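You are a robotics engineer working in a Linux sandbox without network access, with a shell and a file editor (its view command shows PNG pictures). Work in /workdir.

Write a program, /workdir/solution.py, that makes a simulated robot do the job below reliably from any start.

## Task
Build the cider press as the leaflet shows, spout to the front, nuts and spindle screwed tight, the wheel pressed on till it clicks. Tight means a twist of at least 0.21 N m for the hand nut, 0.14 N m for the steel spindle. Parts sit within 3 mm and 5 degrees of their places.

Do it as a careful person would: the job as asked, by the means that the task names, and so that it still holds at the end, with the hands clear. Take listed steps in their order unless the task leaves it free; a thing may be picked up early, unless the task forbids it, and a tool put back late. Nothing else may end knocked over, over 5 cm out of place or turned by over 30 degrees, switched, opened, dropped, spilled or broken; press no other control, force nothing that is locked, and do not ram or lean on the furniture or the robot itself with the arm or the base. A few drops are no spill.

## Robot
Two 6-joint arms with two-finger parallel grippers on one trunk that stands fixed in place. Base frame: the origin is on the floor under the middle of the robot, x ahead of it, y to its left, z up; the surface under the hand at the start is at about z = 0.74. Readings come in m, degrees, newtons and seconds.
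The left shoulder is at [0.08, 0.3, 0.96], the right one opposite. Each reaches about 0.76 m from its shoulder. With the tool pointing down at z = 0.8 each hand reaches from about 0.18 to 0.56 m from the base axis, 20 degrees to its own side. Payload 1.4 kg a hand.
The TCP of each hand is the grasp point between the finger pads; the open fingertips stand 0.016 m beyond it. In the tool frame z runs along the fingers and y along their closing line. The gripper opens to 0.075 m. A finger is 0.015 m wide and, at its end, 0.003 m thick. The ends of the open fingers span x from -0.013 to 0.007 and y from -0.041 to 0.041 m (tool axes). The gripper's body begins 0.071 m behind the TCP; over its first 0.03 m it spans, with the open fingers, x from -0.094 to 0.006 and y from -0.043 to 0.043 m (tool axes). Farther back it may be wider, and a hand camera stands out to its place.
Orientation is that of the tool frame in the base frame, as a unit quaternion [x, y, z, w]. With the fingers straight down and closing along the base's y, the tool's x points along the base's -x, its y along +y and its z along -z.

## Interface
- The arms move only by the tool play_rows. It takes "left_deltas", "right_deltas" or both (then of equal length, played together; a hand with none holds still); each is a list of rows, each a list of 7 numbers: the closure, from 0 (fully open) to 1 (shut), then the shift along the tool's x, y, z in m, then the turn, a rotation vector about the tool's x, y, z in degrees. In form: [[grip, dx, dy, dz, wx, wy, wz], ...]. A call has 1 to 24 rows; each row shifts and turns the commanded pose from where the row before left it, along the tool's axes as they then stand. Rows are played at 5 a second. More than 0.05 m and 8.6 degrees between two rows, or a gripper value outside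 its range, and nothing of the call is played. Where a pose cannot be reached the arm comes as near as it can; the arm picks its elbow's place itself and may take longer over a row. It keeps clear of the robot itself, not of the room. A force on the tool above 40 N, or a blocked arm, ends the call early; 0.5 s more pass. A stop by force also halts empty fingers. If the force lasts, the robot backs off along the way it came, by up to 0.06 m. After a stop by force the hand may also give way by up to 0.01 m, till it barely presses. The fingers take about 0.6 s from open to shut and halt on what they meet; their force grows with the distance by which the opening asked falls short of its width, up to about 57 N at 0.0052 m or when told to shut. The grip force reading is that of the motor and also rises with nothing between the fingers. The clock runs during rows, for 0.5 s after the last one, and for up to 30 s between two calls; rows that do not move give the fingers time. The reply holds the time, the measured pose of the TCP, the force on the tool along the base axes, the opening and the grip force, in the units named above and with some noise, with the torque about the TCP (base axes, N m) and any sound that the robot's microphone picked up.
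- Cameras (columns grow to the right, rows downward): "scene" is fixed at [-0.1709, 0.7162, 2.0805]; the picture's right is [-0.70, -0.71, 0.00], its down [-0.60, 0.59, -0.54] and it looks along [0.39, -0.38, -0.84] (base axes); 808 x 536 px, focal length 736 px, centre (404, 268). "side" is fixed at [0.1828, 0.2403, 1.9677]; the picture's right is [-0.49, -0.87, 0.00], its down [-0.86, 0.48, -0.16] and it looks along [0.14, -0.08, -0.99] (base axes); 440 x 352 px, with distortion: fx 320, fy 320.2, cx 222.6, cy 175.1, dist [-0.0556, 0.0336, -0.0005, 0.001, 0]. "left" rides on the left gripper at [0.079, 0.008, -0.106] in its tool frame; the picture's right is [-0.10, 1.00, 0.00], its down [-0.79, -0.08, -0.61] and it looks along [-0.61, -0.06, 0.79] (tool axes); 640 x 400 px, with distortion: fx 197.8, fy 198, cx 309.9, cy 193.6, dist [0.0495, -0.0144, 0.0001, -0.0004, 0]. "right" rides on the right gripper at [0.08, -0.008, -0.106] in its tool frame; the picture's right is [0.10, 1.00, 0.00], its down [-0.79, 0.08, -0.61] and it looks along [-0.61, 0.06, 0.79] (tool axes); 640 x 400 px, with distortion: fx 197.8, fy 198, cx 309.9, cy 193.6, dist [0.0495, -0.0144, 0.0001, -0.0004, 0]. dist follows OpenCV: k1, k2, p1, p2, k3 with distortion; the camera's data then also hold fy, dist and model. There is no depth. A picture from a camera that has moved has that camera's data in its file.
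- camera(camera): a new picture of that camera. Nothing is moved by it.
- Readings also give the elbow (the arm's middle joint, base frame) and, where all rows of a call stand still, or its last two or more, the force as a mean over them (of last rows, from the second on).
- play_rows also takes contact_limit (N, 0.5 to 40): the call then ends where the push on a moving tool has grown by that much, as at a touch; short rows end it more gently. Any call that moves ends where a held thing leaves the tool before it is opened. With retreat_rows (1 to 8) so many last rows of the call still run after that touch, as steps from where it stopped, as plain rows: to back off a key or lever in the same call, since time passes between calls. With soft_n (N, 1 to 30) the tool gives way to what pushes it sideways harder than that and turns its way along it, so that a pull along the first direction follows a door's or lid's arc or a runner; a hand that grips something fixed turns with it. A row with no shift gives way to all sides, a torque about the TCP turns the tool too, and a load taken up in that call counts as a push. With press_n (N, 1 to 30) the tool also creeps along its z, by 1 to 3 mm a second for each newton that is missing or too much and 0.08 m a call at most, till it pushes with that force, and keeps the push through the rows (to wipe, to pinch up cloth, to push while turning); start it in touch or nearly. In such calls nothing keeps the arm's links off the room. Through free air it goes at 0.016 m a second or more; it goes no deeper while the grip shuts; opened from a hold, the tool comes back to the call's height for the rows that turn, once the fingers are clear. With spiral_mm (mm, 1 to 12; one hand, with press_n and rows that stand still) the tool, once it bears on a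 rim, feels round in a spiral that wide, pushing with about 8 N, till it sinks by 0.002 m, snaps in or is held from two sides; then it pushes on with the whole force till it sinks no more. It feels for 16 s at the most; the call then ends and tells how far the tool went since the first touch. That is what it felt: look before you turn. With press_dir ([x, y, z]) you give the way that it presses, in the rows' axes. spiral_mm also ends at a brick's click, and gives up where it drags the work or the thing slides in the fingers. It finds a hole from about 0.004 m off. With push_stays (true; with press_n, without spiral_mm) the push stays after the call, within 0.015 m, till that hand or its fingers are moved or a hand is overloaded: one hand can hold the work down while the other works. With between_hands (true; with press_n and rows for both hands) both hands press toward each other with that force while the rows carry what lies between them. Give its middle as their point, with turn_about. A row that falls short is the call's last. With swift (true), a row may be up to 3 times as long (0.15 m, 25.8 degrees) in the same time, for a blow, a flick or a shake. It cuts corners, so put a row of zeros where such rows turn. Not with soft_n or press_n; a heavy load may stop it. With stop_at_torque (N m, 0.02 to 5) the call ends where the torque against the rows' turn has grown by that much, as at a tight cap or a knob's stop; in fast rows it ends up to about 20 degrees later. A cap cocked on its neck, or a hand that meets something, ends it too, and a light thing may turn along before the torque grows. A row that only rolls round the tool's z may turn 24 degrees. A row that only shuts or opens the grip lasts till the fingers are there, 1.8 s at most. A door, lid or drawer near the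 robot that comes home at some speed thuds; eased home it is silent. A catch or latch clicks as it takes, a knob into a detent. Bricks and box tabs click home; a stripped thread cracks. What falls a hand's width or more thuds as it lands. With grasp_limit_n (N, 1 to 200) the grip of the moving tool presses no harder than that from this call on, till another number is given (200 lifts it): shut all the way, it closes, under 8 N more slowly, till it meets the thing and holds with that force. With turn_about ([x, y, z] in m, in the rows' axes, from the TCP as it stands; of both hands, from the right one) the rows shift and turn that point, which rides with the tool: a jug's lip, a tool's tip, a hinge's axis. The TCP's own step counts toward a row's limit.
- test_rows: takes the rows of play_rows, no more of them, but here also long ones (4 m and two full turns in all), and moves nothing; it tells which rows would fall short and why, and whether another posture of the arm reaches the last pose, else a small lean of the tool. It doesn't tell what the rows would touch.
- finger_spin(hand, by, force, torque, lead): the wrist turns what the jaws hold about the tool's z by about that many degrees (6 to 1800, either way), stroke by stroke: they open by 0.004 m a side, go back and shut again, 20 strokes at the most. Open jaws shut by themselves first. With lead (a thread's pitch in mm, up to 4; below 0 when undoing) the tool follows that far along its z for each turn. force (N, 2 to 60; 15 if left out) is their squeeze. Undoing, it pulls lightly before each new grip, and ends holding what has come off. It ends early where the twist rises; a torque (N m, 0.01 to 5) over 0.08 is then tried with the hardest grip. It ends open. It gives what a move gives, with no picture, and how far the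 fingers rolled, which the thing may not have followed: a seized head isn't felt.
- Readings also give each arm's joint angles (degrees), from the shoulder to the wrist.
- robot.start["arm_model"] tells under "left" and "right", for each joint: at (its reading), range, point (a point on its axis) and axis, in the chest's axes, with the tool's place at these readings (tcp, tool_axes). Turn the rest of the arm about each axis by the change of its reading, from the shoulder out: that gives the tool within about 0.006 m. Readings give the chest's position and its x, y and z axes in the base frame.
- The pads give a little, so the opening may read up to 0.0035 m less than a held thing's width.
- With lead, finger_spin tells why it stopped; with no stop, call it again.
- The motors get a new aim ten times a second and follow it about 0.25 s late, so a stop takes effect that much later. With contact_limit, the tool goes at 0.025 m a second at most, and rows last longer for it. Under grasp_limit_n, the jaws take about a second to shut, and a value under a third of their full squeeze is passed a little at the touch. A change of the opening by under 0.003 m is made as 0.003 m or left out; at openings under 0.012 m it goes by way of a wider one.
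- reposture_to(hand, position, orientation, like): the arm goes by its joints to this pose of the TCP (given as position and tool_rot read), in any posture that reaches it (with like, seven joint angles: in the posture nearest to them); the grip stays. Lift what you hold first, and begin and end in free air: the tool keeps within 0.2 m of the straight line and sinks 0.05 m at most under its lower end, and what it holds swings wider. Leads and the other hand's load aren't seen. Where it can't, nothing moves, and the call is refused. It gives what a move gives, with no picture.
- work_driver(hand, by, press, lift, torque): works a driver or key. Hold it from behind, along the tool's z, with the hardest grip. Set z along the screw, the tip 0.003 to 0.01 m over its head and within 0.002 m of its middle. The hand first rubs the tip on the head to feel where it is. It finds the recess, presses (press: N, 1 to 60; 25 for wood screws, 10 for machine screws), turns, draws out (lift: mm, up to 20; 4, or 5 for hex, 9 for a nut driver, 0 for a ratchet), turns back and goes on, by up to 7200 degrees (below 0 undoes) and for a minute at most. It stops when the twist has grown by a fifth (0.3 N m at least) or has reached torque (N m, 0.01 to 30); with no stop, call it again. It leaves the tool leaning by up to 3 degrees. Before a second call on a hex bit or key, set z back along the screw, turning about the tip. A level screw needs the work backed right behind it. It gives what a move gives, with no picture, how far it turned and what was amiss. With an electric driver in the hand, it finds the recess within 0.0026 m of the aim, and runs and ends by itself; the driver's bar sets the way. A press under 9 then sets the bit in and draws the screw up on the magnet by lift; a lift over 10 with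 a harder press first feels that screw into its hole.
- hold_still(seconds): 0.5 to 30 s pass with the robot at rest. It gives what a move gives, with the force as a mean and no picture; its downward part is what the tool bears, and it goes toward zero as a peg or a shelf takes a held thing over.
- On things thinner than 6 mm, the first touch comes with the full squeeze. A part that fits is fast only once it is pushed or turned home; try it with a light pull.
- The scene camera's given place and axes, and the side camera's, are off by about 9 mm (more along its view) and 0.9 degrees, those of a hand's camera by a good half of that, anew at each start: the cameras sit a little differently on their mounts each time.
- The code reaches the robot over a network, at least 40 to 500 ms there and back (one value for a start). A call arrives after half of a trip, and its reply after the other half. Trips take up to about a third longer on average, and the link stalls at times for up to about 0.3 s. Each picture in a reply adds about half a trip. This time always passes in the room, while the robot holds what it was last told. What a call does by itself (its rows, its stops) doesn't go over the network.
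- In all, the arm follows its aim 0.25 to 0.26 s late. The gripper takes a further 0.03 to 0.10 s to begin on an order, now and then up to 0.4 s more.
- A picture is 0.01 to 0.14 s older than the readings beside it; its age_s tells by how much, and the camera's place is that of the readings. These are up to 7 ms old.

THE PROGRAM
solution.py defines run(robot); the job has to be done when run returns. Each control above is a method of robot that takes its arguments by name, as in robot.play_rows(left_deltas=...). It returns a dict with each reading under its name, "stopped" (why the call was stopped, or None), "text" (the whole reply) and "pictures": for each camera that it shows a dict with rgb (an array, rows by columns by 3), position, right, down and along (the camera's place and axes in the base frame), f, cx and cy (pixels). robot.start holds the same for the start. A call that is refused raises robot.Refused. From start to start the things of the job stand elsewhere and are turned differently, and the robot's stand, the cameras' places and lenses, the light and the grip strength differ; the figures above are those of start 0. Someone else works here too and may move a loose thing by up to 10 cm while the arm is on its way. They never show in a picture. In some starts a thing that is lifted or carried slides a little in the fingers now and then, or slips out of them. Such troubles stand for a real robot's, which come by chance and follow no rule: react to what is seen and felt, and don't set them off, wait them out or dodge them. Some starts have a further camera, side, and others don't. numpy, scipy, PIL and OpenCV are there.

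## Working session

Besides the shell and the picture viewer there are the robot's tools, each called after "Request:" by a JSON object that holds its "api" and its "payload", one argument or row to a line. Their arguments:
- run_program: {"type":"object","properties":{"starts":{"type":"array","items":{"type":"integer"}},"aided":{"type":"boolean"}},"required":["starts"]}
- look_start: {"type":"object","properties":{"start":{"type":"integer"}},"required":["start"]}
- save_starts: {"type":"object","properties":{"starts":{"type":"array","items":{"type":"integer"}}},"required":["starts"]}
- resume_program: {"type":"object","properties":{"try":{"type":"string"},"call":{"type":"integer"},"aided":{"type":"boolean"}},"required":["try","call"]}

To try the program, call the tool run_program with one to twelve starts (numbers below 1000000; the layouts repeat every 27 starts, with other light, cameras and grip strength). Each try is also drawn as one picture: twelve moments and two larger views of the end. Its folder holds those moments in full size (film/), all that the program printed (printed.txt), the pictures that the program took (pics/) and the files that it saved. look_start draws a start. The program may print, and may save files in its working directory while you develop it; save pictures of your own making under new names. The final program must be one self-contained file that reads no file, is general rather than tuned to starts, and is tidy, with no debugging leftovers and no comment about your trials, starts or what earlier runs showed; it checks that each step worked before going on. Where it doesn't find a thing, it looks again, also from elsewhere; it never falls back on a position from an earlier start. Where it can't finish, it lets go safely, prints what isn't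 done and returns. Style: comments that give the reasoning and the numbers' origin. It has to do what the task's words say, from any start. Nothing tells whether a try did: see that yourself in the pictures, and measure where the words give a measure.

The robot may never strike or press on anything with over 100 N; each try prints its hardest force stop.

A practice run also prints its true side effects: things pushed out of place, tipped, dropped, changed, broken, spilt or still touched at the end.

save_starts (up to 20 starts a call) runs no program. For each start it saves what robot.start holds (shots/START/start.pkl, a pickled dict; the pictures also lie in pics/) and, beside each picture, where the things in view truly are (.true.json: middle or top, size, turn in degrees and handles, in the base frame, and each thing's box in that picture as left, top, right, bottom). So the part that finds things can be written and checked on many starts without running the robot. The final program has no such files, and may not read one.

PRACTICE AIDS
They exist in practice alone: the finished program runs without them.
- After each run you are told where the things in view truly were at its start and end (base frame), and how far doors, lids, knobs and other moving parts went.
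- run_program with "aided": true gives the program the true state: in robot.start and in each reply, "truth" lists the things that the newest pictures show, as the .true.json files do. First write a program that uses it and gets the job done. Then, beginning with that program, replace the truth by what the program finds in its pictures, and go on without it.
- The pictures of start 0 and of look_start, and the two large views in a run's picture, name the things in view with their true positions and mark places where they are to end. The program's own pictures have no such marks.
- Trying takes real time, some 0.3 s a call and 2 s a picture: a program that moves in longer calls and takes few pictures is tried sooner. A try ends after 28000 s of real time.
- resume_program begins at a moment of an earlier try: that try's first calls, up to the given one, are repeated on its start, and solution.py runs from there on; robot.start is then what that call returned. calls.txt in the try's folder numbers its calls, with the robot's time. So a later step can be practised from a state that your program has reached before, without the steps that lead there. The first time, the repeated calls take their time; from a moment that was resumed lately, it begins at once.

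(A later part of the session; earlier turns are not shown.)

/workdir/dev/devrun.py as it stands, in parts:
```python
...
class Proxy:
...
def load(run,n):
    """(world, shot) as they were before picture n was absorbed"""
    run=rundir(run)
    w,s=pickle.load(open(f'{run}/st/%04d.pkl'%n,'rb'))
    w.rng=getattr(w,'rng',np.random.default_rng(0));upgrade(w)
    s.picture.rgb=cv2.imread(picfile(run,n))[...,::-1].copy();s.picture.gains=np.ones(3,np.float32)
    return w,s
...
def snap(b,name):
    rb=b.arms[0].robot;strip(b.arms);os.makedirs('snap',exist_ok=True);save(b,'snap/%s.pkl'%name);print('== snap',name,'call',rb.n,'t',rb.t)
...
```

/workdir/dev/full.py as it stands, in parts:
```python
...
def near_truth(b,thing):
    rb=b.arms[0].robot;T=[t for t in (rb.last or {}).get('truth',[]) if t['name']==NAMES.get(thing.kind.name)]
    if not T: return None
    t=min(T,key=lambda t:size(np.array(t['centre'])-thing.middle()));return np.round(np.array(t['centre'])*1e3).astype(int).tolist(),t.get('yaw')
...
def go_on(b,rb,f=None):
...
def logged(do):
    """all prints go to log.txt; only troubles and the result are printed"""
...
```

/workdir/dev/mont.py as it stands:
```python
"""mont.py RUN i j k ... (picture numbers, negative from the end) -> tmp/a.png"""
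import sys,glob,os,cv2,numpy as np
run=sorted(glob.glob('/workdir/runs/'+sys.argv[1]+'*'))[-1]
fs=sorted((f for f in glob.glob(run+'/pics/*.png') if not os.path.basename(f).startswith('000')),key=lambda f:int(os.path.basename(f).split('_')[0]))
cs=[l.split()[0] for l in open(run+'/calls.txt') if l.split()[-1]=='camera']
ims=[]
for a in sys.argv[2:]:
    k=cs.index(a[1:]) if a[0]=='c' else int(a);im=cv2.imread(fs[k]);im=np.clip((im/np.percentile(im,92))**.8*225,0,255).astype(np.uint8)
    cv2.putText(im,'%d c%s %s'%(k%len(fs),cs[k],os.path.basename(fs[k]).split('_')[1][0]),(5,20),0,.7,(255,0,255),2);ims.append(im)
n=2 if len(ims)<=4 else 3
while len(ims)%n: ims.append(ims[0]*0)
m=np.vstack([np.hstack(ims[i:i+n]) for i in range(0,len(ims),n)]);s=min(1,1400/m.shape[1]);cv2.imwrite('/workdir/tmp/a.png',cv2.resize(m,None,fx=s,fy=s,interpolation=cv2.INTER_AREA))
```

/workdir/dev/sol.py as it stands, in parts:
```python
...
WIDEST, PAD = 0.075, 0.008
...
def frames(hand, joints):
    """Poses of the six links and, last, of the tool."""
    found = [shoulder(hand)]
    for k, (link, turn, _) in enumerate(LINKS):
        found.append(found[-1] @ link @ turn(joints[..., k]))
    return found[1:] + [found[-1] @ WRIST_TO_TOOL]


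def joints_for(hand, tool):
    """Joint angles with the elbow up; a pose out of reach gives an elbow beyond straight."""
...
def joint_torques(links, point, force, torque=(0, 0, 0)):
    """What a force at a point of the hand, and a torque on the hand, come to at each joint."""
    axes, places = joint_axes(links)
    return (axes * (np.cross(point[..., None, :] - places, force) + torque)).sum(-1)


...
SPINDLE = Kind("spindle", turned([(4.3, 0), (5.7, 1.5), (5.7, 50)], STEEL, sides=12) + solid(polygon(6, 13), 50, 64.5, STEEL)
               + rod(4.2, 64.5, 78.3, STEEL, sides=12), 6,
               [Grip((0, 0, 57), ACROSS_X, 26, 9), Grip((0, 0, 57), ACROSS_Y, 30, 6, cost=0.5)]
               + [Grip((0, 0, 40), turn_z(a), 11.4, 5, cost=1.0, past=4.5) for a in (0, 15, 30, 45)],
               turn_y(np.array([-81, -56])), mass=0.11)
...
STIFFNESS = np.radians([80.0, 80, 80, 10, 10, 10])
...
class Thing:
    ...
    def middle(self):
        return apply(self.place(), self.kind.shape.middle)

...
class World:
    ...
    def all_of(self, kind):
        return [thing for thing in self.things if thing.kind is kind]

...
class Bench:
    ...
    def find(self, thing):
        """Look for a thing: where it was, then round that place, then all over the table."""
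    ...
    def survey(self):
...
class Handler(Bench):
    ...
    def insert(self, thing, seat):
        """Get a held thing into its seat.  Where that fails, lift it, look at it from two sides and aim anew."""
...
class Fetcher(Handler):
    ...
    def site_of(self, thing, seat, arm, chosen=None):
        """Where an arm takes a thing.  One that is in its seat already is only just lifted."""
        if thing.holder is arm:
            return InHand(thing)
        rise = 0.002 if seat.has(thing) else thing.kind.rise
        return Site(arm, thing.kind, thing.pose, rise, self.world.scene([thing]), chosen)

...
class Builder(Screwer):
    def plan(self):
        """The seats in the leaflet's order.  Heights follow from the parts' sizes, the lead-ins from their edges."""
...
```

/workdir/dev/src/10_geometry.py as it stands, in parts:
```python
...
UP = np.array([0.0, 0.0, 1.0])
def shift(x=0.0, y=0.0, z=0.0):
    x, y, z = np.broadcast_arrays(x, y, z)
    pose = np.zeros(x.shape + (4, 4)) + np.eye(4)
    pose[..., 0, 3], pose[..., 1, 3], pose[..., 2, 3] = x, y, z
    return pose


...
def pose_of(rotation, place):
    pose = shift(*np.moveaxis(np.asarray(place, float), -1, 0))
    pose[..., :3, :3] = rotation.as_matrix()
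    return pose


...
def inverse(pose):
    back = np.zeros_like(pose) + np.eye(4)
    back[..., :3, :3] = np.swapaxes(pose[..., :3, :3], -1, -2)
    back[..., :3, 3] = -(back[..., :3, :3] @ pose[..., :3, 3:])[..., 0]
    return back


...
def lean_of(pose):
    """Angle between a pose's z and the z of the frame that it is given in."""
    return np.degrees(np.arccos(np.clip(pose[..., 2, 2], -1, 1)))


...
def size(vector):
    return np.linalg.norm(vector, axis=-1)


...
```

View /workdir/tmp/a.png

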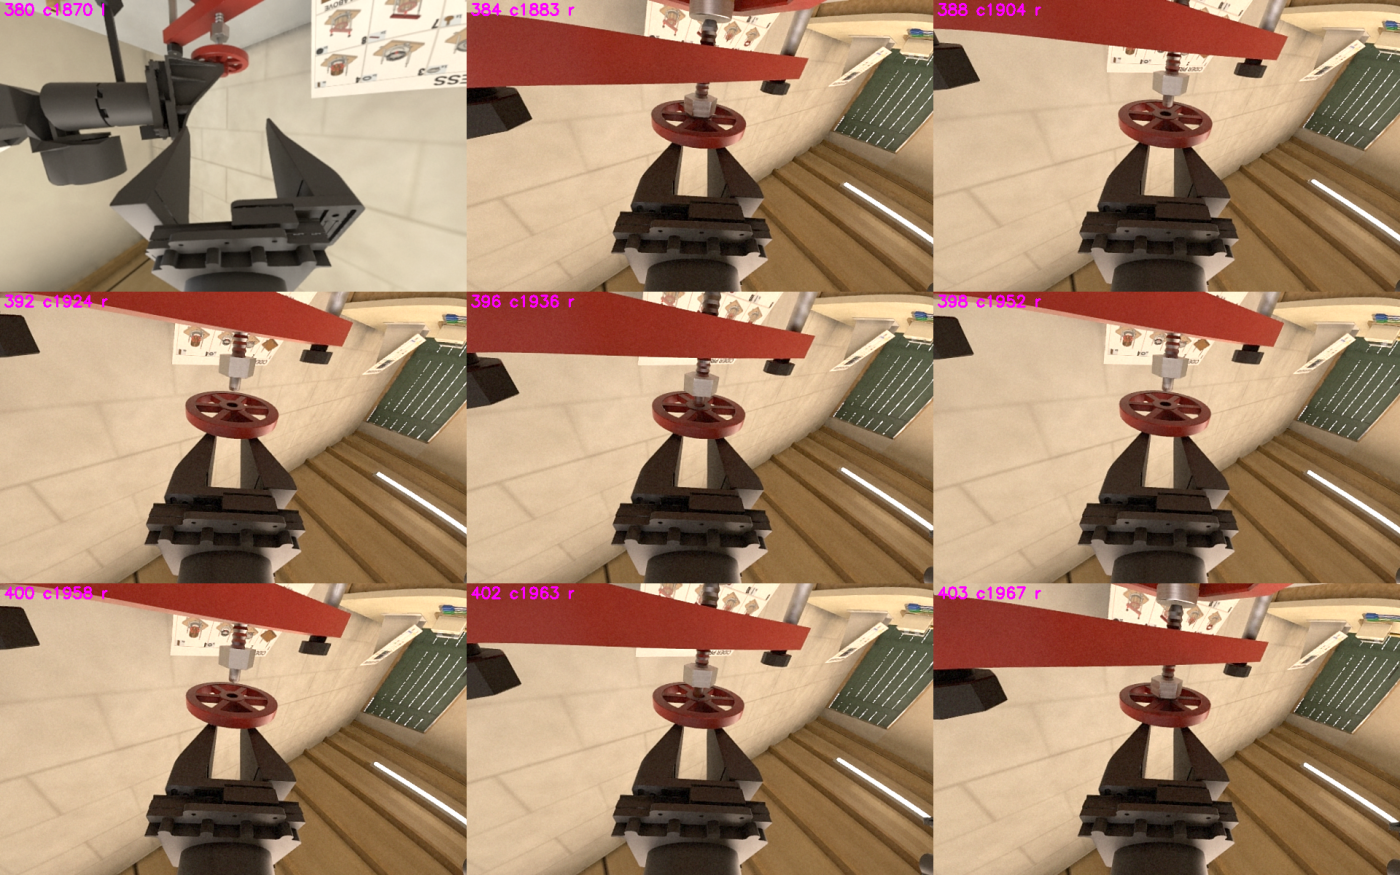

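```bash
cd /workdir/dev; cat > t47.py <<'E'
from devrun import *
import json
def cam(f):
    d=json.load(open(f[:-4]+'.json'));return pose_of(Rotation.from_matrix(np.array([d['right'],d['down'],d['along']]).T),d['position'])
for run in sorted(glob.glob('/workdir/runs/04[03]_*')):
    C=[l.split() for l in open(run+'/calls.txt')];t=np.array([float(c[1]) for c in C]);d=np.diff(np.r_[0,t])
    fs=sorted((f for f in glob.glob(run+'/pics/*.png') if not os.path.basename(f).startswith('000')),key=lambda f:int(os.path.basename(f).split('_')[0]))
    cs=[k for k,c in enumerate(C) if c[-1]=='camera'];seen=0
    for j,k in enumerate(cs):
        if k<len(C)-(330 if '284' in run else 90) or k+2>=len(C): continue
        nxt=cs[j+1] if j+1<len(cs) else len(C)
        if C[k+1][-1]=='play_rows' and 5.1<d[k+1]<6.5 and C[k+2][-1]=='play_rows' and (d[k+2]>2.5):
            hand='left' if 'left' in fs[j] else 'right';s=1 if hand=='left' else -1
            c=cam(fs[j]);m=shift(0.0795,0.008*s,-0.106);m[:3,:3]=Rotation.from_matrix(np.array([[-.1*s,1,0],[-.79,-.08*s,-.61],[-.61,-.06*s,.79]]).T).as_matrix()
            tool=c@inverse(m)
            if tool[2,3]<0.94: continue
            q=joints_for(hand,tool);L=frames(hand,q);w=joint_torques(L,(L[-1]@(0,0,PAD,1))[:3],-UP)/STIFFNESS
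            seen+=1
            if seen<3: print(run[-12:],k+1,hand[0],d[k+1:min(nxt,k+7)].round(1),'q',q.round(),'wind/N',w.round(2),'off26 %.0f'%(size((frames(hand,q+26*w)[-1]-L[-1])[:3,3])*1e3))
E
python t47.py; grep -h -E "press|snap" ../runs/040_*/log.txt | awk '{printf "%s %s; ", $1,$2}' | sed 's/press //g; s/!! call/SNAP/g'
```

```text
040_start189 1670 l [5.3 4.7 1.2] q [-25.  21.  81.  41.  -5.  -9.] wind/N [0.   0.33 0.26 0.66 0.03 0.01] off26 152
040_start189 1674 l [5.6 5.4 5.4 1.6 2.1] q [-25.  22.  81.  41.  -4. -10.] wind/N [0.   0.33 0.26 0.63 0.03 0.01] off26 148
040_start191 1707 l [5.5 5.1 5.2 1.4 1.9] q [-21.  32.  69.  30.  -3.  -6.] wind/N [0.   0.39 0.29 0.91 0.02 0.01] off26 210
040_start192 1847 l [5.8 5.4 5.4 1.6 2.4] q [-29.  23.  81.  35.   1.  -4.] wind/N [ 0.    0.35  0.27  0.74 -0.03  0.02] off26 169
040_start194 1747 l [5.5 5.2 5.2 1.3 2.2] q [-28.  43.  55.  31.   3.   3.] wind/N [ 0.    0.43  0.3   0.93 -0.03 -0.  ] off26 227
040_start195 1675 l [5.5 5.2 5.2 1.4 2.3] q [-18.  33.  70.  29.   9.   5.] wind/N [ 0.    0.39  0.29  0.88 -0.09  0.01] off26 207
040_start197 1931 l [5.5 5.1 5.  4.9 5.  1. ] q [-21.  51.  41.  37.   9.   3.] wind/N [ 0.    0.44  0.29  0.94 -0.09  0.01] off26 233
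040_start197 1994 l [5.5 5.2 5.2 1.4 2.6] q [-20.  52.  41.  37.  10.   4.] wind/N [ 0.    0.44  0.29  0.92 -0.1   0.02] off26 230
040_start198 1735 l [5.8 5.5 5.4 1.6 2.3] q [-22.  27.  78.  33.  -0.  -6.] wind/N [ 0.    0.36  0.28  0.76 -0.02  0.02] off26 180
040_start200 1548 l [5.6 5.4 5.3 1.6 2.3] q [-33.  30.  74.  22.  -1.   2.] wind/N [ 0.    0.4   0.3   0.99  0.02 -0.01] off26 226
040_start202 1681 l [6.2 5.6 5.6 1.8 2.4] q [-13.  26.  81.  24.  -9.  -8.] wind/N [0.   0.38 0.29 0.9  0.08 0.  ] off26 204
040_start204 1202 l [5.7 5.4 1.2] q [-29.  26.  73.  43.   4.   1.] wind/N [ 0.    0.35  0.26  0.67 -0.06  0.01] off26 159
040_start204 1231 l [6.  5.5 5.5 1.7 2.3] q [-29.  26.  75.  42.   4.   1.] wind/N [ 0.    0.35  0.26  0.66 -0.05  0.01] off26 158
040_start209 1796 l [5.6 5.1 5.2 1.4 2.2] q [-27.  32.  72.  33.  -5.  -7.] wind/N [0.   0.38 0.28 0.78 0.04 0.  ] off26 188
040_start214 1664 l [6.1 5.6 1.8 2.6] q [-9. 27. 82. 22.  4.  2.] wind/N [ 0.    0.38  0.29  0.89 -0.04  0.  ] off26 206
043_start271 1730 l [5.4 4.7 1.1] q [-18.  18.  83.  42.   3.  -2.] wind/N [ 0.    0.32  0.26  0.63 -0.05  0.02] off26 144
043_start271 1734 l [5.6 5.4 5.3 1.6 2.1] q [-18.  19.  83.  43.   3.  -2.] wind/N [ 0.    0.32  0.26  0.6  -0.05  0.02] off26 140
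043_start274 1663 l [5.6 5.4 5.3 5.3 1.5 2.3] q [-26.  36.  65.  27.  -1.  -2.] wind/N [0.   0.41 0.3  0.97 0.   0.01] off26 225
043_start277 1610 l [5.2 4.7 1.2] q [-17.  24.  78.  37.   1.   1.] wind/N [ 0.    0.35  0.28  0.76 -0.01  0.  ] off26 172
043_start277 1614 l [5.5 5.4 5.3 1.5 2.1] q [-17.  24.  78.  36.   1.   1.] wind/N [ 0.    0.35  0.27  0.74 -0.   -0.  ] off26 171
043_start280 1869 r [5.8 5.5 3.6 1.1 1.8 1.9] q [26. 43. 75. -9.  1.  2.] wind/N [ 0.    0.46  0.33  1.26 -0.   -0.01] off26 307
043_start284 1744 r [5.5 5.3 3.  0.9 1.7 1.6] q [ 29.  43.  85. -34.  -6.   0.] wind/N [ 0.    0.47  0.34  1.4   0.01 -0.  ] off26 337
043_start284 1766 r [5.6 5.3 3.  0.9 1.6 1.7] q [ 29.  43.  85. -36.  -6.   0.] wind/N [ 0.    0.47  0.34  1.4   0.   -0.  ] off26 339
043_start287 1640 l [5.6 5.4 5.3 1.6 2.2] q [-27.  17.  90.  31.  -9.  -8.] wind/N [ 0.    0.33  0.27  0.75  0.09 -0.  ] off26 168
043_start289 1563 l [6.1 5.5 5.5 1.8 2.3] q [-29.  24.  77.  39.   3.   0.] wind/N [ 0.    0.35  0.27  0.71 -0.03  0.01] off26 164
043_start291 1641 l [5.2 4.9 5.  4.9 1. ] q [-21.  32.  71.  26.  -2.  -1.] wind/N [ 0.    0.4   0.3   0.95  0.02 -0.  ] off26 218
043_start291 1647 l [5.5 5.1 5.2 1.3 2.2] q [-21.  26.  85.  12.  -3.  -1.] wind/N [ 0.    0.39  0.31  1.05  0.02 -0.  ] off26 237
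043_start293 1697 l [5.8 5.5 5.4 1.6 2.5] q [-31.  45.  49.  37.  -7. -12.] wind/N [0.   0.43 0.29 0.9  0.05 0.02] off26 220
== snap; == snap; == snap; == snap; == snap; == snap; == snap; == snap; == snap; == snap; == snap; == snap; == snap; == snap; == snap; == snap; == snap; == snap; == snap; 15; 21; SNAP; 26; == snap; == snap; == snap; == snap; == snap; == snap; == snap; == snap; == snap; == snap; == snap; == snap; == snap; == snap; == snap; == snap; == snap; == snap; == snap; == snap; 15; 21; SNAP; 26; == snap; == snap; == snap; == snap; == snap; == snap; == snap; == snap; == snap; == snap; == snap; == snap; == snap; == snap; == snap; == snap; == snap; == snap; == snap; == snap; == snap; 15; 21; SNAP; 26; == snap; == snap; == snap; == snap; == snap; == snap; == snap; == snap; == snap; == snap; == snap; == snap; == snap; == snap; == snap; == snap; == snap; == snap; == snap; == snap; == snap; == snap; 15; 21; SNAP; 26; == snap; == snap; == snap; == snap; == snap; == snap; == snap; == snap; == snap; == snap; == snap; 15; 21; SNAP; 26; == snap; == snap; == snap; == snap; == snap; == snap; == snap; == snap; == snap; == snap; == snap; == snap; == snap; == snap; == snap; == snap; == snap; == snap; == snap; == snap; == snap; 15; 21; SNAP; 26; == snap; == snap; == snap; == snap; == snap; == snap; == snap; == snap; == snap; == snap; == snap; == snap; == snap; == snap; == snap; == snap; == snap; == snap; == snap; 15; 21; SNAP; 26; == snap; == snap; == snap; == snap; == snap; == snap; == snap; == snap; == snap; == snap; == snap; == snap; == snap; == snap; == snap; == snap; == snap; == snap; == snap; 15; 21; SNAP; 26; == snap; == snap; == snap; == snap; == snap; == snap; == snap; == snap; == snap; == snap; == snap; == snap; == snap; == snap; == snap; == snap; == snap; == snap; ==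 snap; 15; 21; SNAP; 26; == snap; == snap; == snap; == snap; == snap; == snap; == snap; == snap; == snap; == snap; 15; 21; SNAP; 26; == snap; == snap; == snap; == snap; == snap; == snap; == snap; == snap; == snap; == snap; == snap; == snap; == snap; == snap; == snap; == snap; == snap; == snap; == snap; == snap; == snap; 15; 21; SNAP; 26; == snap; == snap; == snap; == snap; == snap; == snap; == snap; == snap; == snap; == snap; == snap; == snap; == snap; == snap; == snap; == snap; == snap; == snap; == snap; 15; SNAP; 21; == snap; 
```

```bash
cd /workdir; sed -n 1500,1684p solution.py; python dev/mont.py 043_start286 -8 -6 -4 -3 -2 -1
```

```text
def clearance(arm, joints, opening, scene, extra=0.0, carried=None):
    """For each posture the least free room, as a share of the room wanted there; under 0 is a collision.

    The room wanted grows from 1.5 mm at the fingertips, which the camera watches, to 9 mm at the rest of
    the arm, and is at least `extra`.  `carried` is a shape with its pose in the tool's axes.
    """
    fingers = finger_points(round(opening / MM))
    cloud = np.zeros((0, 3)) if carried is None else apply(carried[1], carried[0].cloud)
    radii = np.r_[BALLS[:, 4] * MM, fingers[:, 3], np.zeros(len(cloud))]
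    wanted = np.r_[np.full(len(BALLS), 9 * MM), 1.5 * MM + 1.2 * fingers[:, 3], np.full(len(cloud), 2 * MM)]
    on_hand = np.r_[BALLS[:, 0] == 6, np.ones(len(radii) - len(BALLS), bool)]
    shares = []
    for chunk in np.array_split(np.arange(len(joints)), 1 + len(joints) // 120):
        links = arm.links(joints[chunk])
        points = np.concatenate([balls_at(links), apply(links[-1], np.vstack([fingers[:, :3], cloud]))], 1)
        room = np.maximum(wanted, np.broadcast_to(extra, len(joints))[chunk, None])
        gaps = np.where(on_hand, np.minimum(points[..., 2] - arm.floor, points[..., 0] - STAND_FRONT), 1)
        for upper in np.flatnonzero(BALLS[:, 0] == 1):
            gaps = np.minimum(gaps, np.where(on_hand, size(points - points[:, [upper]]) - radii[upper], 1))
        flat, within = points.reshape(-1, 3), (radii + 2.5 * room).ravel()
        for shape, pose in scene:
            close = np.flatnonzero(((flat - apply(pose, shape.middle)) ** 2).sum(1) < (shape.radius + within) ** 2)
            if len(close):
                found = shape.distances(apply(inverse(pose), flat[close]), within[close])
                gaps.ravel()[close] = np.minimum(gaps.ravel()[close], found)
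        shares.append(np.minimum((gaps - radii) / room, 2.5).min(1))
    return np.concatenate(shares)


def leaning(place, heading, tilt, roll=0.0):
    """A tool that leans from straight down toward a heading; with roll 0 its camera is underneath."""
    return moved(turn_z(heading) @ turn_y(180 - tilt) @ turn_z(roll), place)


def heading_to(hand, place):
    return np.degrees(np.arctan2(*(place - shoulder(hand)[:3, 3])[..., 1::-1].T))


def travel(one, other):
    """Rough measure of the way between two postures, in tens of degrees of a large joint."""
    return size((one - other) * [1, 1, 1, 0.5, 0.5, 0.35]) / 10


def route(arm, goal, scene, opening, spare, rng):
    """Postures that lead to the goal with some room to spare, less only near the two ends.  None if there are none."""
    carried = arm.cargo()
    ends = np.array([arm.joints, goal])
    tools = arm.tool(ends)
    least = np.minimum(clearance(arm, ends, opening, scene, carried=carried) - 0.1, 0.9)

    def is_free(one, other):
        joints = np.linspace(one, other, 4 + int(7 * travel(one, other)))
        steps = to_step((inverse(tools)[:, None] @ arm.tool(joints)).reshape(-1, 4, 4))
        away = (size(steps[:, :3]) + 0.002 * size(steps[:, 3:])).reshape(2, -1)
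        needed = np.minimum(least[:, None] + 15 * np.maximum(away - 0.02, 0), 0.9).min(0)
        extra = spare * np.minimum(away.min(0) / 0.06, 1)
        return all((clearance(arm, joints[k::3], opening, scene, extra[k::3], carried) > needed[k::3]).all()
                   for k in range(3))

    stops = []
    for tool in tools:
        inward = -unit((tool[:3, 3] - shoulder(arm.hand)[:3, 3]) * [1, 1, 0])
        for way in (inward, -tool[:3, 2], np.array([-1.0, 0, 0])):
            stops += [moved(tool, up * UP + back * way) for up, back in
                      ((0.05, 0), (0.13, 0), (0.02, 0.07), (0.07, 0.06), (0.16, 0.08), (0.04, 0.16), (0.22, 0.15))
                      if back or way is inward]
        stops += [moved(tool, 0.035 * turn_z(heading)[:3, 0] + 0.008 * UP) for heading in range(0, 360, 45)]
    blend = ends[0] + rng.random((30, 1)) * (ends[1] - ends[0])
    raised = blend + rng.normal([0, -22, 8, 0, 0, 0], [8, 14, 18, 18, 12, 12], (30, 6))
    nodes = np.vstack([arm.joints_to(np.array(stops)), raised])
    nodes = nodes[np.isfinite(strain(nodes))]
    nodes = np.vstack([ends, nodes[clearance(arm, nodes, opening, scene, spare / 2, carried) > 0.9]])
    # Shortest way first; a leg is checked only when it is about to be used.
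    queue, before = [(0.0, 0.0, 0, 0)], {}
    for _ in range(1500):
        if not queue:
            break
        _, cost, node, last = heapq.heappop(queue)
        if node in before or (node and not is_free(nodes[last], nodes[node])):
            continue
        before[node] = last
        if node == 1:
            path = [1]
            while before[path[-1]]:
                path.append(before[path[-1]])
            return nodes[path[::-1]]
        for k in set(range(len(nodes))) - set(before):
            further = cost + travel(nodes[node], nodes[k]) + 0.5
            heapq.heappush(queue, (further + 2 * travel(nodes[k], goal), further, k, node))
    return None


def viewpoint(arm, target, distance, scene, rng, unlike=(), across=None):
    """A free posture from which the camera sees the target unhidden.

    If it can be, it is unlike the given postures, and looks square to the line of sight from the point `across`.
    """
    count = 500
    # The fingers hide the lower half of the picture; its free part lies round this ray in the tool's axes.
    rays = unit(np.c_[np.full(count, -0.2), rng.uniform(-0.35, 0.35, count), np.ones(count)])
    ahead = arm.mount[:3, 3] + rays * distance * rng.uniform(0.85, 1.2, (count, 1))
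    tools = leaning(target, heading_to(arm.hand, target) + rng.uniform(-70, 70, count), rng.uniform(-15, 65, count),
                    rng.uniform(-95, 95, count)) @ shift(*-ahead.T)
    joints = arm.joints_to(tools)
    cost = strain(joints) + 0.1 * travel(joints, arm.joints) + 0.02 * lean_of(tools @ turn_x(180))
    for seen in unlike:
        cost = cost + 4 * np.exp(-travel(joints, seen) / 3)
    if across is not None:
        cost = cost + 8 * (unit((tools @ arm.mount)[:, :3, 3] - target) @ unit(across - target)) ** 2
    best = np.argsort(cost)[:min(np.isfinite(cost).sum(), 120)]
    if len(best):
        for k in best[clearance(arm, joints[best], WIDEST, scene, 0.025, arm.cargo()) > 1]:
            eye = arm.camera(joints[k])[:3, 3]
            sight = target - eye
            if first_hits(shift(*eye), unit(sight)[None], scene)[0][0] > size(sight) - 0.03:
                return joints[k]
    return None

# --------------------------------------------------------------------------------------
# Choosing how to hold a part.  Upright the tool reaches only 0.49 m, so it has to lean, and it
# can lean only about the closing line.  A hold must suit both ends of the part's way.
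# --------------------------------------------------------------------------------------

# A hand comes in along its fingers from this far.
STANDOFF = 0.04
# A part is carried to this far above where it meets its seat.
ABOVE = 0.012
# Above this cost a way is cramped enough to be worth setting the part down for another hold.
AWKWARD = 7.0


@functools.cache
def holds_of(kind):
    """Every way to hold a kind of part: the grip of each, and the tool's pose in the part's frame."""
    turns = (turn_y(np.arange(0, 360, 3))[:, None] @ turn_z(np.array([0, 180]))).reshape(-1, 4, 4)
    return np.repeat(kind.grips, len(turns)), np.concatenate([grip.pose @ turns @ shift(z=-grip.depth) for grip in kind.grips])


def lean_cost(tools):
    """The more a tool leans, the longer is the lever of a downward push on its soft wrist."""
    return 0.3 * (lean_of(tools @ turn_x(180)) / 45) ** 2


def effort(arm, kind, tools, grips, pose, rise, scene, enough=0.15):
    """Cost of each tool pose at a part that has this pose: coming in, backing off, shutting, and lifting by `rise`."""
    cost = lean_cost(tools) + [grip.cost / 2 for grip in grips]
    hardest, least = np.zeros(len(tools)), np.full(len(tools), np.inf)
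    for back, up, shut in ((0, 0, False), (0, 0, True), (STANDOFF, 0, False), (0, rise, True),
                           (STANDOFF / 2, 0, False), (0, rise / 2, True)):
        left = np.flatnonzero(np.isfinite(hardest) & (least > enough))
        if not len(left):
            break
        joints = arm.joints_to(moved(tools[left] @ shift(z=-back), up * UP))
        # A command that stands 0.06 m off the tool to bear the part ends a call.
        burden = droop(arm.hand, joints, kind.mass * shut, apply(pose, kind.shape.middle)) / 0.055
        hardest[left] = np.maximum(hardest[left], strain(joints) + burden ** 6)
        for grip in set(grips[left]):
            own = np.isfinite(hardest[left]) & (grips[left] == grip)
            if own.any():
                room = clearance(arm, joints[own], grip.width if shut else grip.opening,
                                 scene + [(kind.shape, pose)] * (not shut))
                least[left[own]] = np.minimum(least[left[own]], room)
    cramped = 2 * np.maximum(1.6 - least, 0) ** 2 + 12 * np.maximum(0.6 - least, 0)
    return np.where(least > enough, cost + hardest + cramped, np.inf)


class Site:
    """A pose at which an arm takes or leaves a part, with the cost and the part's best turn for each hold."""

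    def __init__(self, arm, kind, pose, rise, scene, chosen=None, turns=None):
        grips, holds = holds_of(kind)
        self.arm, self.pose, self.rise = arm, pose, rise
        tools = (pose @ (kind.alike if turns is None else turns))[:, None] @ holds
        # The calibration shifts the joints by a few degrees at most, so the plain model can sort out the rest.
        plain = joints_for(arm.hand, tools)
        worth = ((plain > LOW - 2) & (plain < HIGH + 2)).all(-1) & (plain[..., 2] > STRAIGHT + 0.1)
        turn, hold = np.nonzero(worth if chosen is None else worth & chosen)
        self.costs = np.full(worth.shape, np.inf)
        self.costs[turn, hold] = effort(arm, kind, tools[turn, hold], grips[hold], pose, rise, scene)
        self.cost, self.turn = self.costs.min(0), self.costs.argmin(0)


class InHand:
    """Stands in for the site at which to take a part that is held already."""
```

View /workdir/tmp/a.png

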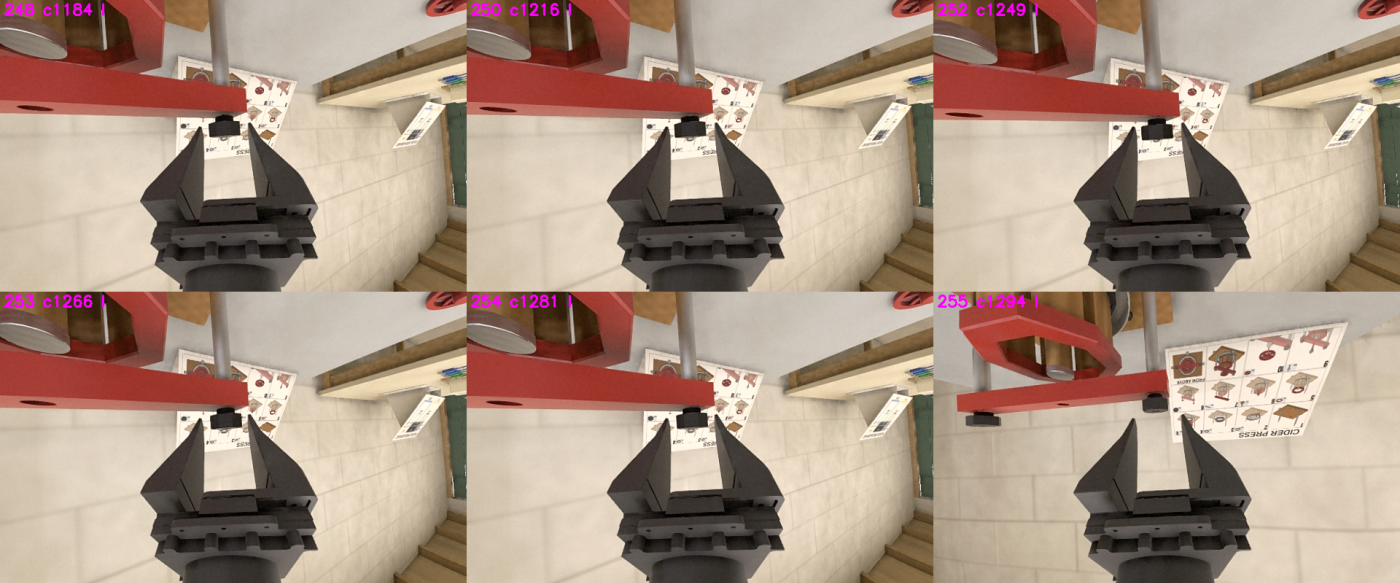

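```bash
cd /workdir; ls runs/043_start286/pics | grep png | sort -n | sed -n 5,30p | tr '\n' ' '; python dev/mont.py 043_start286 15 16 17 18 19 20; ls -d runs/*start{16,43,70,97,124,151,178,11,200}
```

```text
008_left.png 012_left.png 016_left.png 021_left.png 025_left.png 028_left.png 032_left.png 036_left.png 039_left.png 043_left.png 051_right.png 056_right.png 059_right.png 065_right.png 070_right.png 074_right.png 078_right.png 082_right.png 085_right.png 089_right.png 096_left.png 100_left.png 104_left.png 109_left.png 115_left.png 120_left.png runs/004_start11
runs/004_start16
runs/021_start11
runs/036_start124
runs/037_start178
runs/040_start200ls: cannot access 'runs/*start43': No such file or directory
ls: cannot access 'runs/*start70': No such file or directory
ls: cannot access 'runs/*start97': No such file or directory
ls: cannot access 'runs/*start151': No such file or directory
```

View /workdir/tmp/a.png

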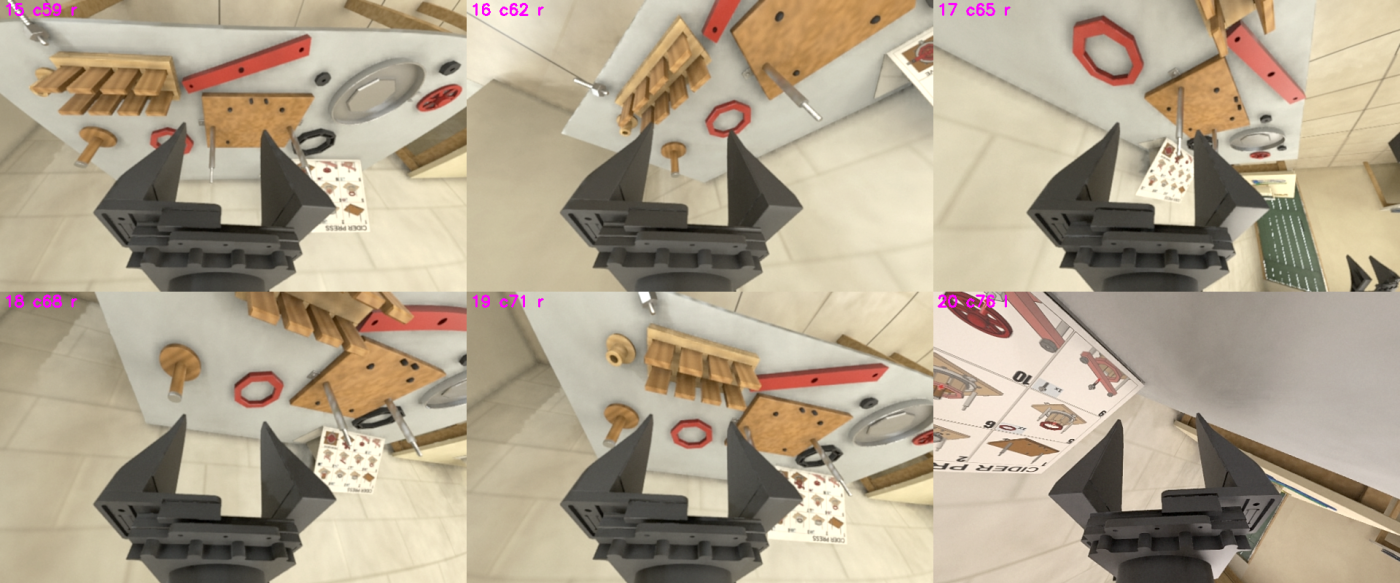

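```bash
cd /workdir; for f in runs/040_*/log.txt runs/037_*/log.txt; do grep -n -B3 -A9 -E "^!!.*left the tool|slipped out" $f | grep -E "take |left the tool|slipped|find |hover|cross" | cut -c1-135 | sed "s/^/$(echo $f | cut -c6-17) /" ; done | grep -v While | head -50; sed -n 1345,1386p solution.py
cat > solution.py <<'E'
import sys; sys.path.insert(0,'/workdir/dev')
from full import *
def test(b):
    b.survey();b.seats=b.plan();snap(b,'survey');sp=b.world.all_of(SPINDLE)[0]
    def show(): print('SP',sp.middle().round(4),'tilt',lean_of(sp.pose),sp.lost,near_truth(b,sp),[b.site_of(sp,b.seats[15],a).cost.min() for a in b.arms])
    show();b.find(sp);show();snap(b,'found')
    raise SystemError
def run(robot):
    rb=Proxy(robot);logged(lambda:go_on(Builder(rb),rb,test))
E
```

```text
040_start189 856:!! call 1622 play_rows heard thud stopped stopped in row 13 (left hand): the held thing left the tool; the commanded pose is now th
040_start189 862-    find wheel 0.92 [0.59 0.41 0.75] tilt 0 True 1638  F [ 1.   0.6 -0.2] w74.9 m95/186  
040_start189 863-    find wheel 0.80 [0.59 0.41 0.75] tilt 179 True 1638  F [ 1.   0.6 -0.2] w74.9 m95/186  
040_start191 427:!! call 667 play_rows heard None stopped stopped in row 8 (right hand): the held thing left the tool; the commanded pose is now the
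040_start191 433-    find beam 0.94 [0.41 0.09 0.75] tilt 0 True 687  F [1.8 0.3 0.3] w74.9 m94/197  
040_start191 434-    find beam 0.66 [0.41 0.09 0.75] tilt 72 True 687  F [1.8 0.3 0.3] w74.9 m94/197  
040_start192 427:!! call 721 play_rows heard None stopped stopped in row 7 (right hand): the held thing left the tool; the commanded pose is now the
040_start192 433-    find ram 0.92 [ 0.56 -0.44  0.8 ] tilt 0 True 737  F [ 0.5 -0.1 -0.1] w74.8 m97/128  
040_start192 434-    find ram 0.28 [ 0.56 -0.44  0.8 ] tilt 107 True 737  F [ 0.5 -0.1 -0.1] w74.8 m97/128  
040_start192 777:!! call 1421 play_rows heard None stopped stopped in row 7 (right hand): the held thing left the tool; the commanded pose is now th
040_start192 783-    find spindle 0.63 [ 0.43 -0.4   0.75] tilt 83 True 1438  F [-1.7  0.6  0.4] w45.8 m84/108  
040_start192 784-    find spindle 0.54 [ 0.43 -0.4   0.75] tilt 85 True 1438  F [-1.7  0.6  0.4] w45.8 m84/108  
040_start209 468:!! call 714 play_rows heard None stopped stopped in row 6 (right hand): the held thing left the tool; the commanded pose is now the
040_start209 474-    find hoop 0.94 [ 0.66 -0.24  0.75] tilt 0 True 731  F [-0.3 -0.9  0.5] w24.0 m97/218  
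040_start209 477-    take hoop right grip 0 tilt 45 at [ 0.66 -0.24  0.75] ([651, -236, 749], 93.0)
037_start164 101:!! call 92 play_rows heard None stopped stopped in row 7 (left hand): the held thing left the tool; the commanded pose is now the m
037_start164 107-    take pan left grip 2 tilt 37 at [0.46 0.41 0.75] ([496, 422, 752], 179.0)
037_start164 754:!! call 2470 play_rows heard None stopped stopped in row 5 (left hand): the held thing left the tool; the commanded pose is now the
037_start176 1056:!! call 2269 play_rows heard None stopped stopped in row 6 (left hand): the held thing left the tool; the commanded pose is now th
037_start176 1065-    find wheel 0.91 [0.64 0.54 0.75] tilt 0 True 2295  F [-1.  -0.1 -0.7] w74.6 m92/139  
037_start177 330:!! call 659 play_rows heard thud stopped stopped in row 8 (right hand): the held thing left the tool; the commanded pose is now the
037_start177 337-    find stave 0.91 [ 0.52 -0.39  0.74] tilt 89 True 680  F [0.  0.1 0. ] w23.8 m95/153  
CELL = 0.003
# A chart reaches this far beyond where things are sought: half the beam and its surroundings.
RIM = 0.165


def pattern(shape, rest):
    """Points to know a lying shape by: on its upper edges (with their directions), within it, and beside it."""
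    corners = apply(rest, shape.corners)
    x, y = np.meshgrid(*(np.arange(corners[:, k].min() - 0.012, corners[:, k].max() + 0.012, 0.0015) for k in (0, 1)),
                       indexing="ij")
    above = shift(z=TABLE_Z + 4)
    rays = unit(np.stack([x, y, np.full(x.shape, -4.0)], -1).reshape(-1, 3))
    depth = first_hits(above, rays, [(shape, moved(rest, TABLE_Z * UP))])[0]
    height = np.maximum(4 + depth * rays[:, 2], 0).reshape(x.shape).astype(np.float32)
    top = cv2.dilate(height, np.ones((3, 3)))
    slope = [cv2.GaussianBlur(part, (0, 0), 1) for part in np.gradient(height)]
    brink = (top - height > 0.0035) & (np.hypot(*slope) > 0.0005)
    beside = (cv2.dilate(height, np.ones((13, 13))) > 0.002) & (cv2.dilate(height, np.ones((7, 7))) < 0.002)
    rng = np.random.default_rng(0)

    def some(mask, count, *columns):
        return rng.permutation(np.stack([column[mask] for column in columns], 1))[:count]

    within = rng.permutation(apply(rest, shape.cloud))[:20]
    return (some(brink, 130, x, y, top, np.degrees(np.arctan2(slope[1], slope[0]))),
            np.vstack([some(cv2.erode(height, np.ones((3, 3))) > 0.002, 40, x, y, height), within]),
            some(beside, 50, x, y, np.minimum(cv2.dilate(height, np.ones((13, 13))), 0.03) / 2))


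def propped(shape, pose, scene):
    """A lying shape that pokes into other things, tipped up about its far end till it rests on them."""
    points = apply(pose, shape.cloud)
    inside = gaps_to(points, scene, 0.001) < -0.001
    if inside.any():
        end = points[size(points - points[inside].mean(0)).argmax()]
        axis = unit(np.cross(points[inside].mean(0) - end, UP))
        for angle in range(2, 50, 2):
            tipping = shift(*end) @ from_step(np.r_[0, 0, 0, angle * axis]) @ shift(*-end)
            if gaps_to(apply(tipping, points), scene, 0.001).min() > -0.001:
                return tipping @ pose
    return pose
```

Request:
{"api": "run_program", "payload": {
  "starts": [286,313],
  "aided": true
}}

```text
start 286: the program ran to its end; ended at 223 s after 101 calls; force stops 0; side effects: none; picture: runs/044_start286/film.png
truly, at the start (base frame, m): juice pan middle [0.49, 0.372, 0.752], turned -180.0 degrees; slotted ring middle [0.696, 0.303, 0.75], turned 71.0 degrees; oak stave middle [0.42, -0.184, 0.798], turned -90.0 degrees; oak stave middle [0.42, -0.238, 0.798], turned -90.0 degrees; oak stave middle [0.42, -0.292, 0.798], turned -90.0 degrees; oak stave middle [0.42, -0.346, 0.798], turned -90.0 degrees; oak stave middle [0.47, -0.184, 0.798], turned -90.0 degrees; oak stave middle [0.47, -0.238, 0.798], turned -90.0 degrees; oak stave middle [0.47, -0.292, 0.798], turned -90.0 degrees; oak stave middle [0.47, -0.346, 0.798], turned -90.0 degrees; top hoop middle [0.693, -0.226, 0.749], turned -69.0 degrees; wooden ram middle [0.661, -0.457, 0.798], turned -40.0 degrees; cross beam middle [0.415, -0.004, 0.751], turned -71.0 degrees; hand nut middle [0.409, 0.478, 0.749], turned -80.0 degrees; hand nut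 middle [0.44, 0.195, 0.749], turned -67.0 degrees; steel spindle middle [0.349, -0.388, 0.746], turned -146.0 degrees
truly, at the end (base frame, m): juice pan middle [0.49, 0.372, 0.752], turned -180.0 degrees; slotted ring middle [0.696, 0.303, 0.75], turned 71.0 degrees; oak stave middle [0.42, -0.184, 0.798], turned -90.0 degrees; oak stave middle [0.42, -0.238, 0.798], turned -90.0 degrees; oak stave middle [0.42, -0.292, 0.798], turned -90.0 degrees; oak stave middle [0.42, -0.346, 0.798], turned -90.0 degrees; oak stave middle [0.47, -0.184, 0.798], turned -90.0 degrees; oak stave middle [0.47, -0.238, 0.798], turned -90.0 degrees; oak stave middle [0.47, -0.292, 0.798], turned -90.0 degrees; oak stave middle [0.47, -0.346, 0.798], turned -90.0 degrees; top hoop middle [0.693, -0.226, 0.749], turned -69.0 degrees; wooden ram middle [0.661, -0.457, 0.798], turned -40.0 degrees; cross beam middle [0.415, -0.004, 0.751], turned -71.0 degrees; hand nut middle [0.409, 0.478, 0.749], turned -80.0 degrees; hand nut middle [0.44, 0.195, 0.749], turned -67.0 degrees; steel spindle middle [0.349, -0.388, 0.746], turned -146.0 degrees
    raise SystemError | SystemError | RESULT done 0 failures [] time 176 wait 134 robot 223 calls 101 rss 250

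start 313: the program ran to its end; ended at 190 s after 93 calls; force stops 0; side effects: none; picture: runs/044_start313/film.png
truly, at the start (base frame, m): juice pan middle [0.49, 0.372, 0.752], turned -180.0 degrees; slotted ring middle [0.696, 0.303, 0.75], turned 71.0 degrees; oak stave middle [0.42, -0.184, 0.798], turned -90.0 degrees; oak stave middle [0.42, -0.238, 0.798], turned -90.0 degrees; oak stave middle [0.42, -0.292, 0.798], turned -90.0 degrees; oak stave middle [0.42, -0.346, 0.798], turned -90.0 degrees; oak stave middle [0.47, -0.184, 0.798], turned -90.0 degrees; oak stave middle [0.47, -0.238, 0.798], turned -90.0 degrees; oak stave middle [0.47, -0.292, 0.798], turned -90.0 degrees; oak stave middle [0.47, -0.346, 0.798], turned -90.0 degrees; top hoop middle [0.693, -0.226, 0.749], turned -69.0 degrees; wooden ram middle [0.661, -0.457, 0.798], turned -40.0 degrees; cross beam middle [0.415, -0.004, 0.751], turned -71.0 degrees; hand nut middle [0.409, 0.478, 0.749], turned -80.0 degrees; hand nut middle [0.44, 0.195, 0.749], turned -67.0 degrees; steel spindle middle [0.349, -0.388, 0.746], turned -146.0 degrees
truly, at the end (base frame, m): juice pan middle [0.49, 0.372, 0.752], turned -180.0 degrees; slotted ring middle [0.696, 0.303, 0.75], turned 71.0 degrees; oak stave middle [0.42, -0.184, 0.798], turned -90.0 degrees; oak stave middle [0.42, -0.238, 0.798], turned -90.0 degrees; oak stave middle [0.42, -0.292, 0.798], turned -90.0 degrees; oak stave middle [0.42, -0.346, 0.798], turned -90.0 degrees; oak stave middle [0.47, -0.184, 0.798], turned -90.0 degrees; oak stave middle [0.47, -0.238, 0.798], turned -90.0 degrees; oak stave middle [0.47, -0.292, 0.798], turned -90.0 degrees; oak stave middle [0.47, -0.346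, 0.798], turned -90.0 degrees; top hoop middle [0.693, -0.226, 0.749], turned -69.0 degrees; wooden ram middle [0.661, -0.457, 0.798], turned -40.0 degrees; cross beam middle [0.415, -0.004, 0.751], turned -71.0 degrees; hand nut middle [0.409, 0.478, 0.749], turned -80.0 degrees; hand nut middle [0.44, 0.195, 0.749], turned -67.0 degrees; steel spindle middle [0.349, -0.388, 0.746], turned -146.0 degrees
    raise SystemError | SystemError | RESULT done 0 failures [] time 167 wait 115 robot 190 calls 93 rss 247
```

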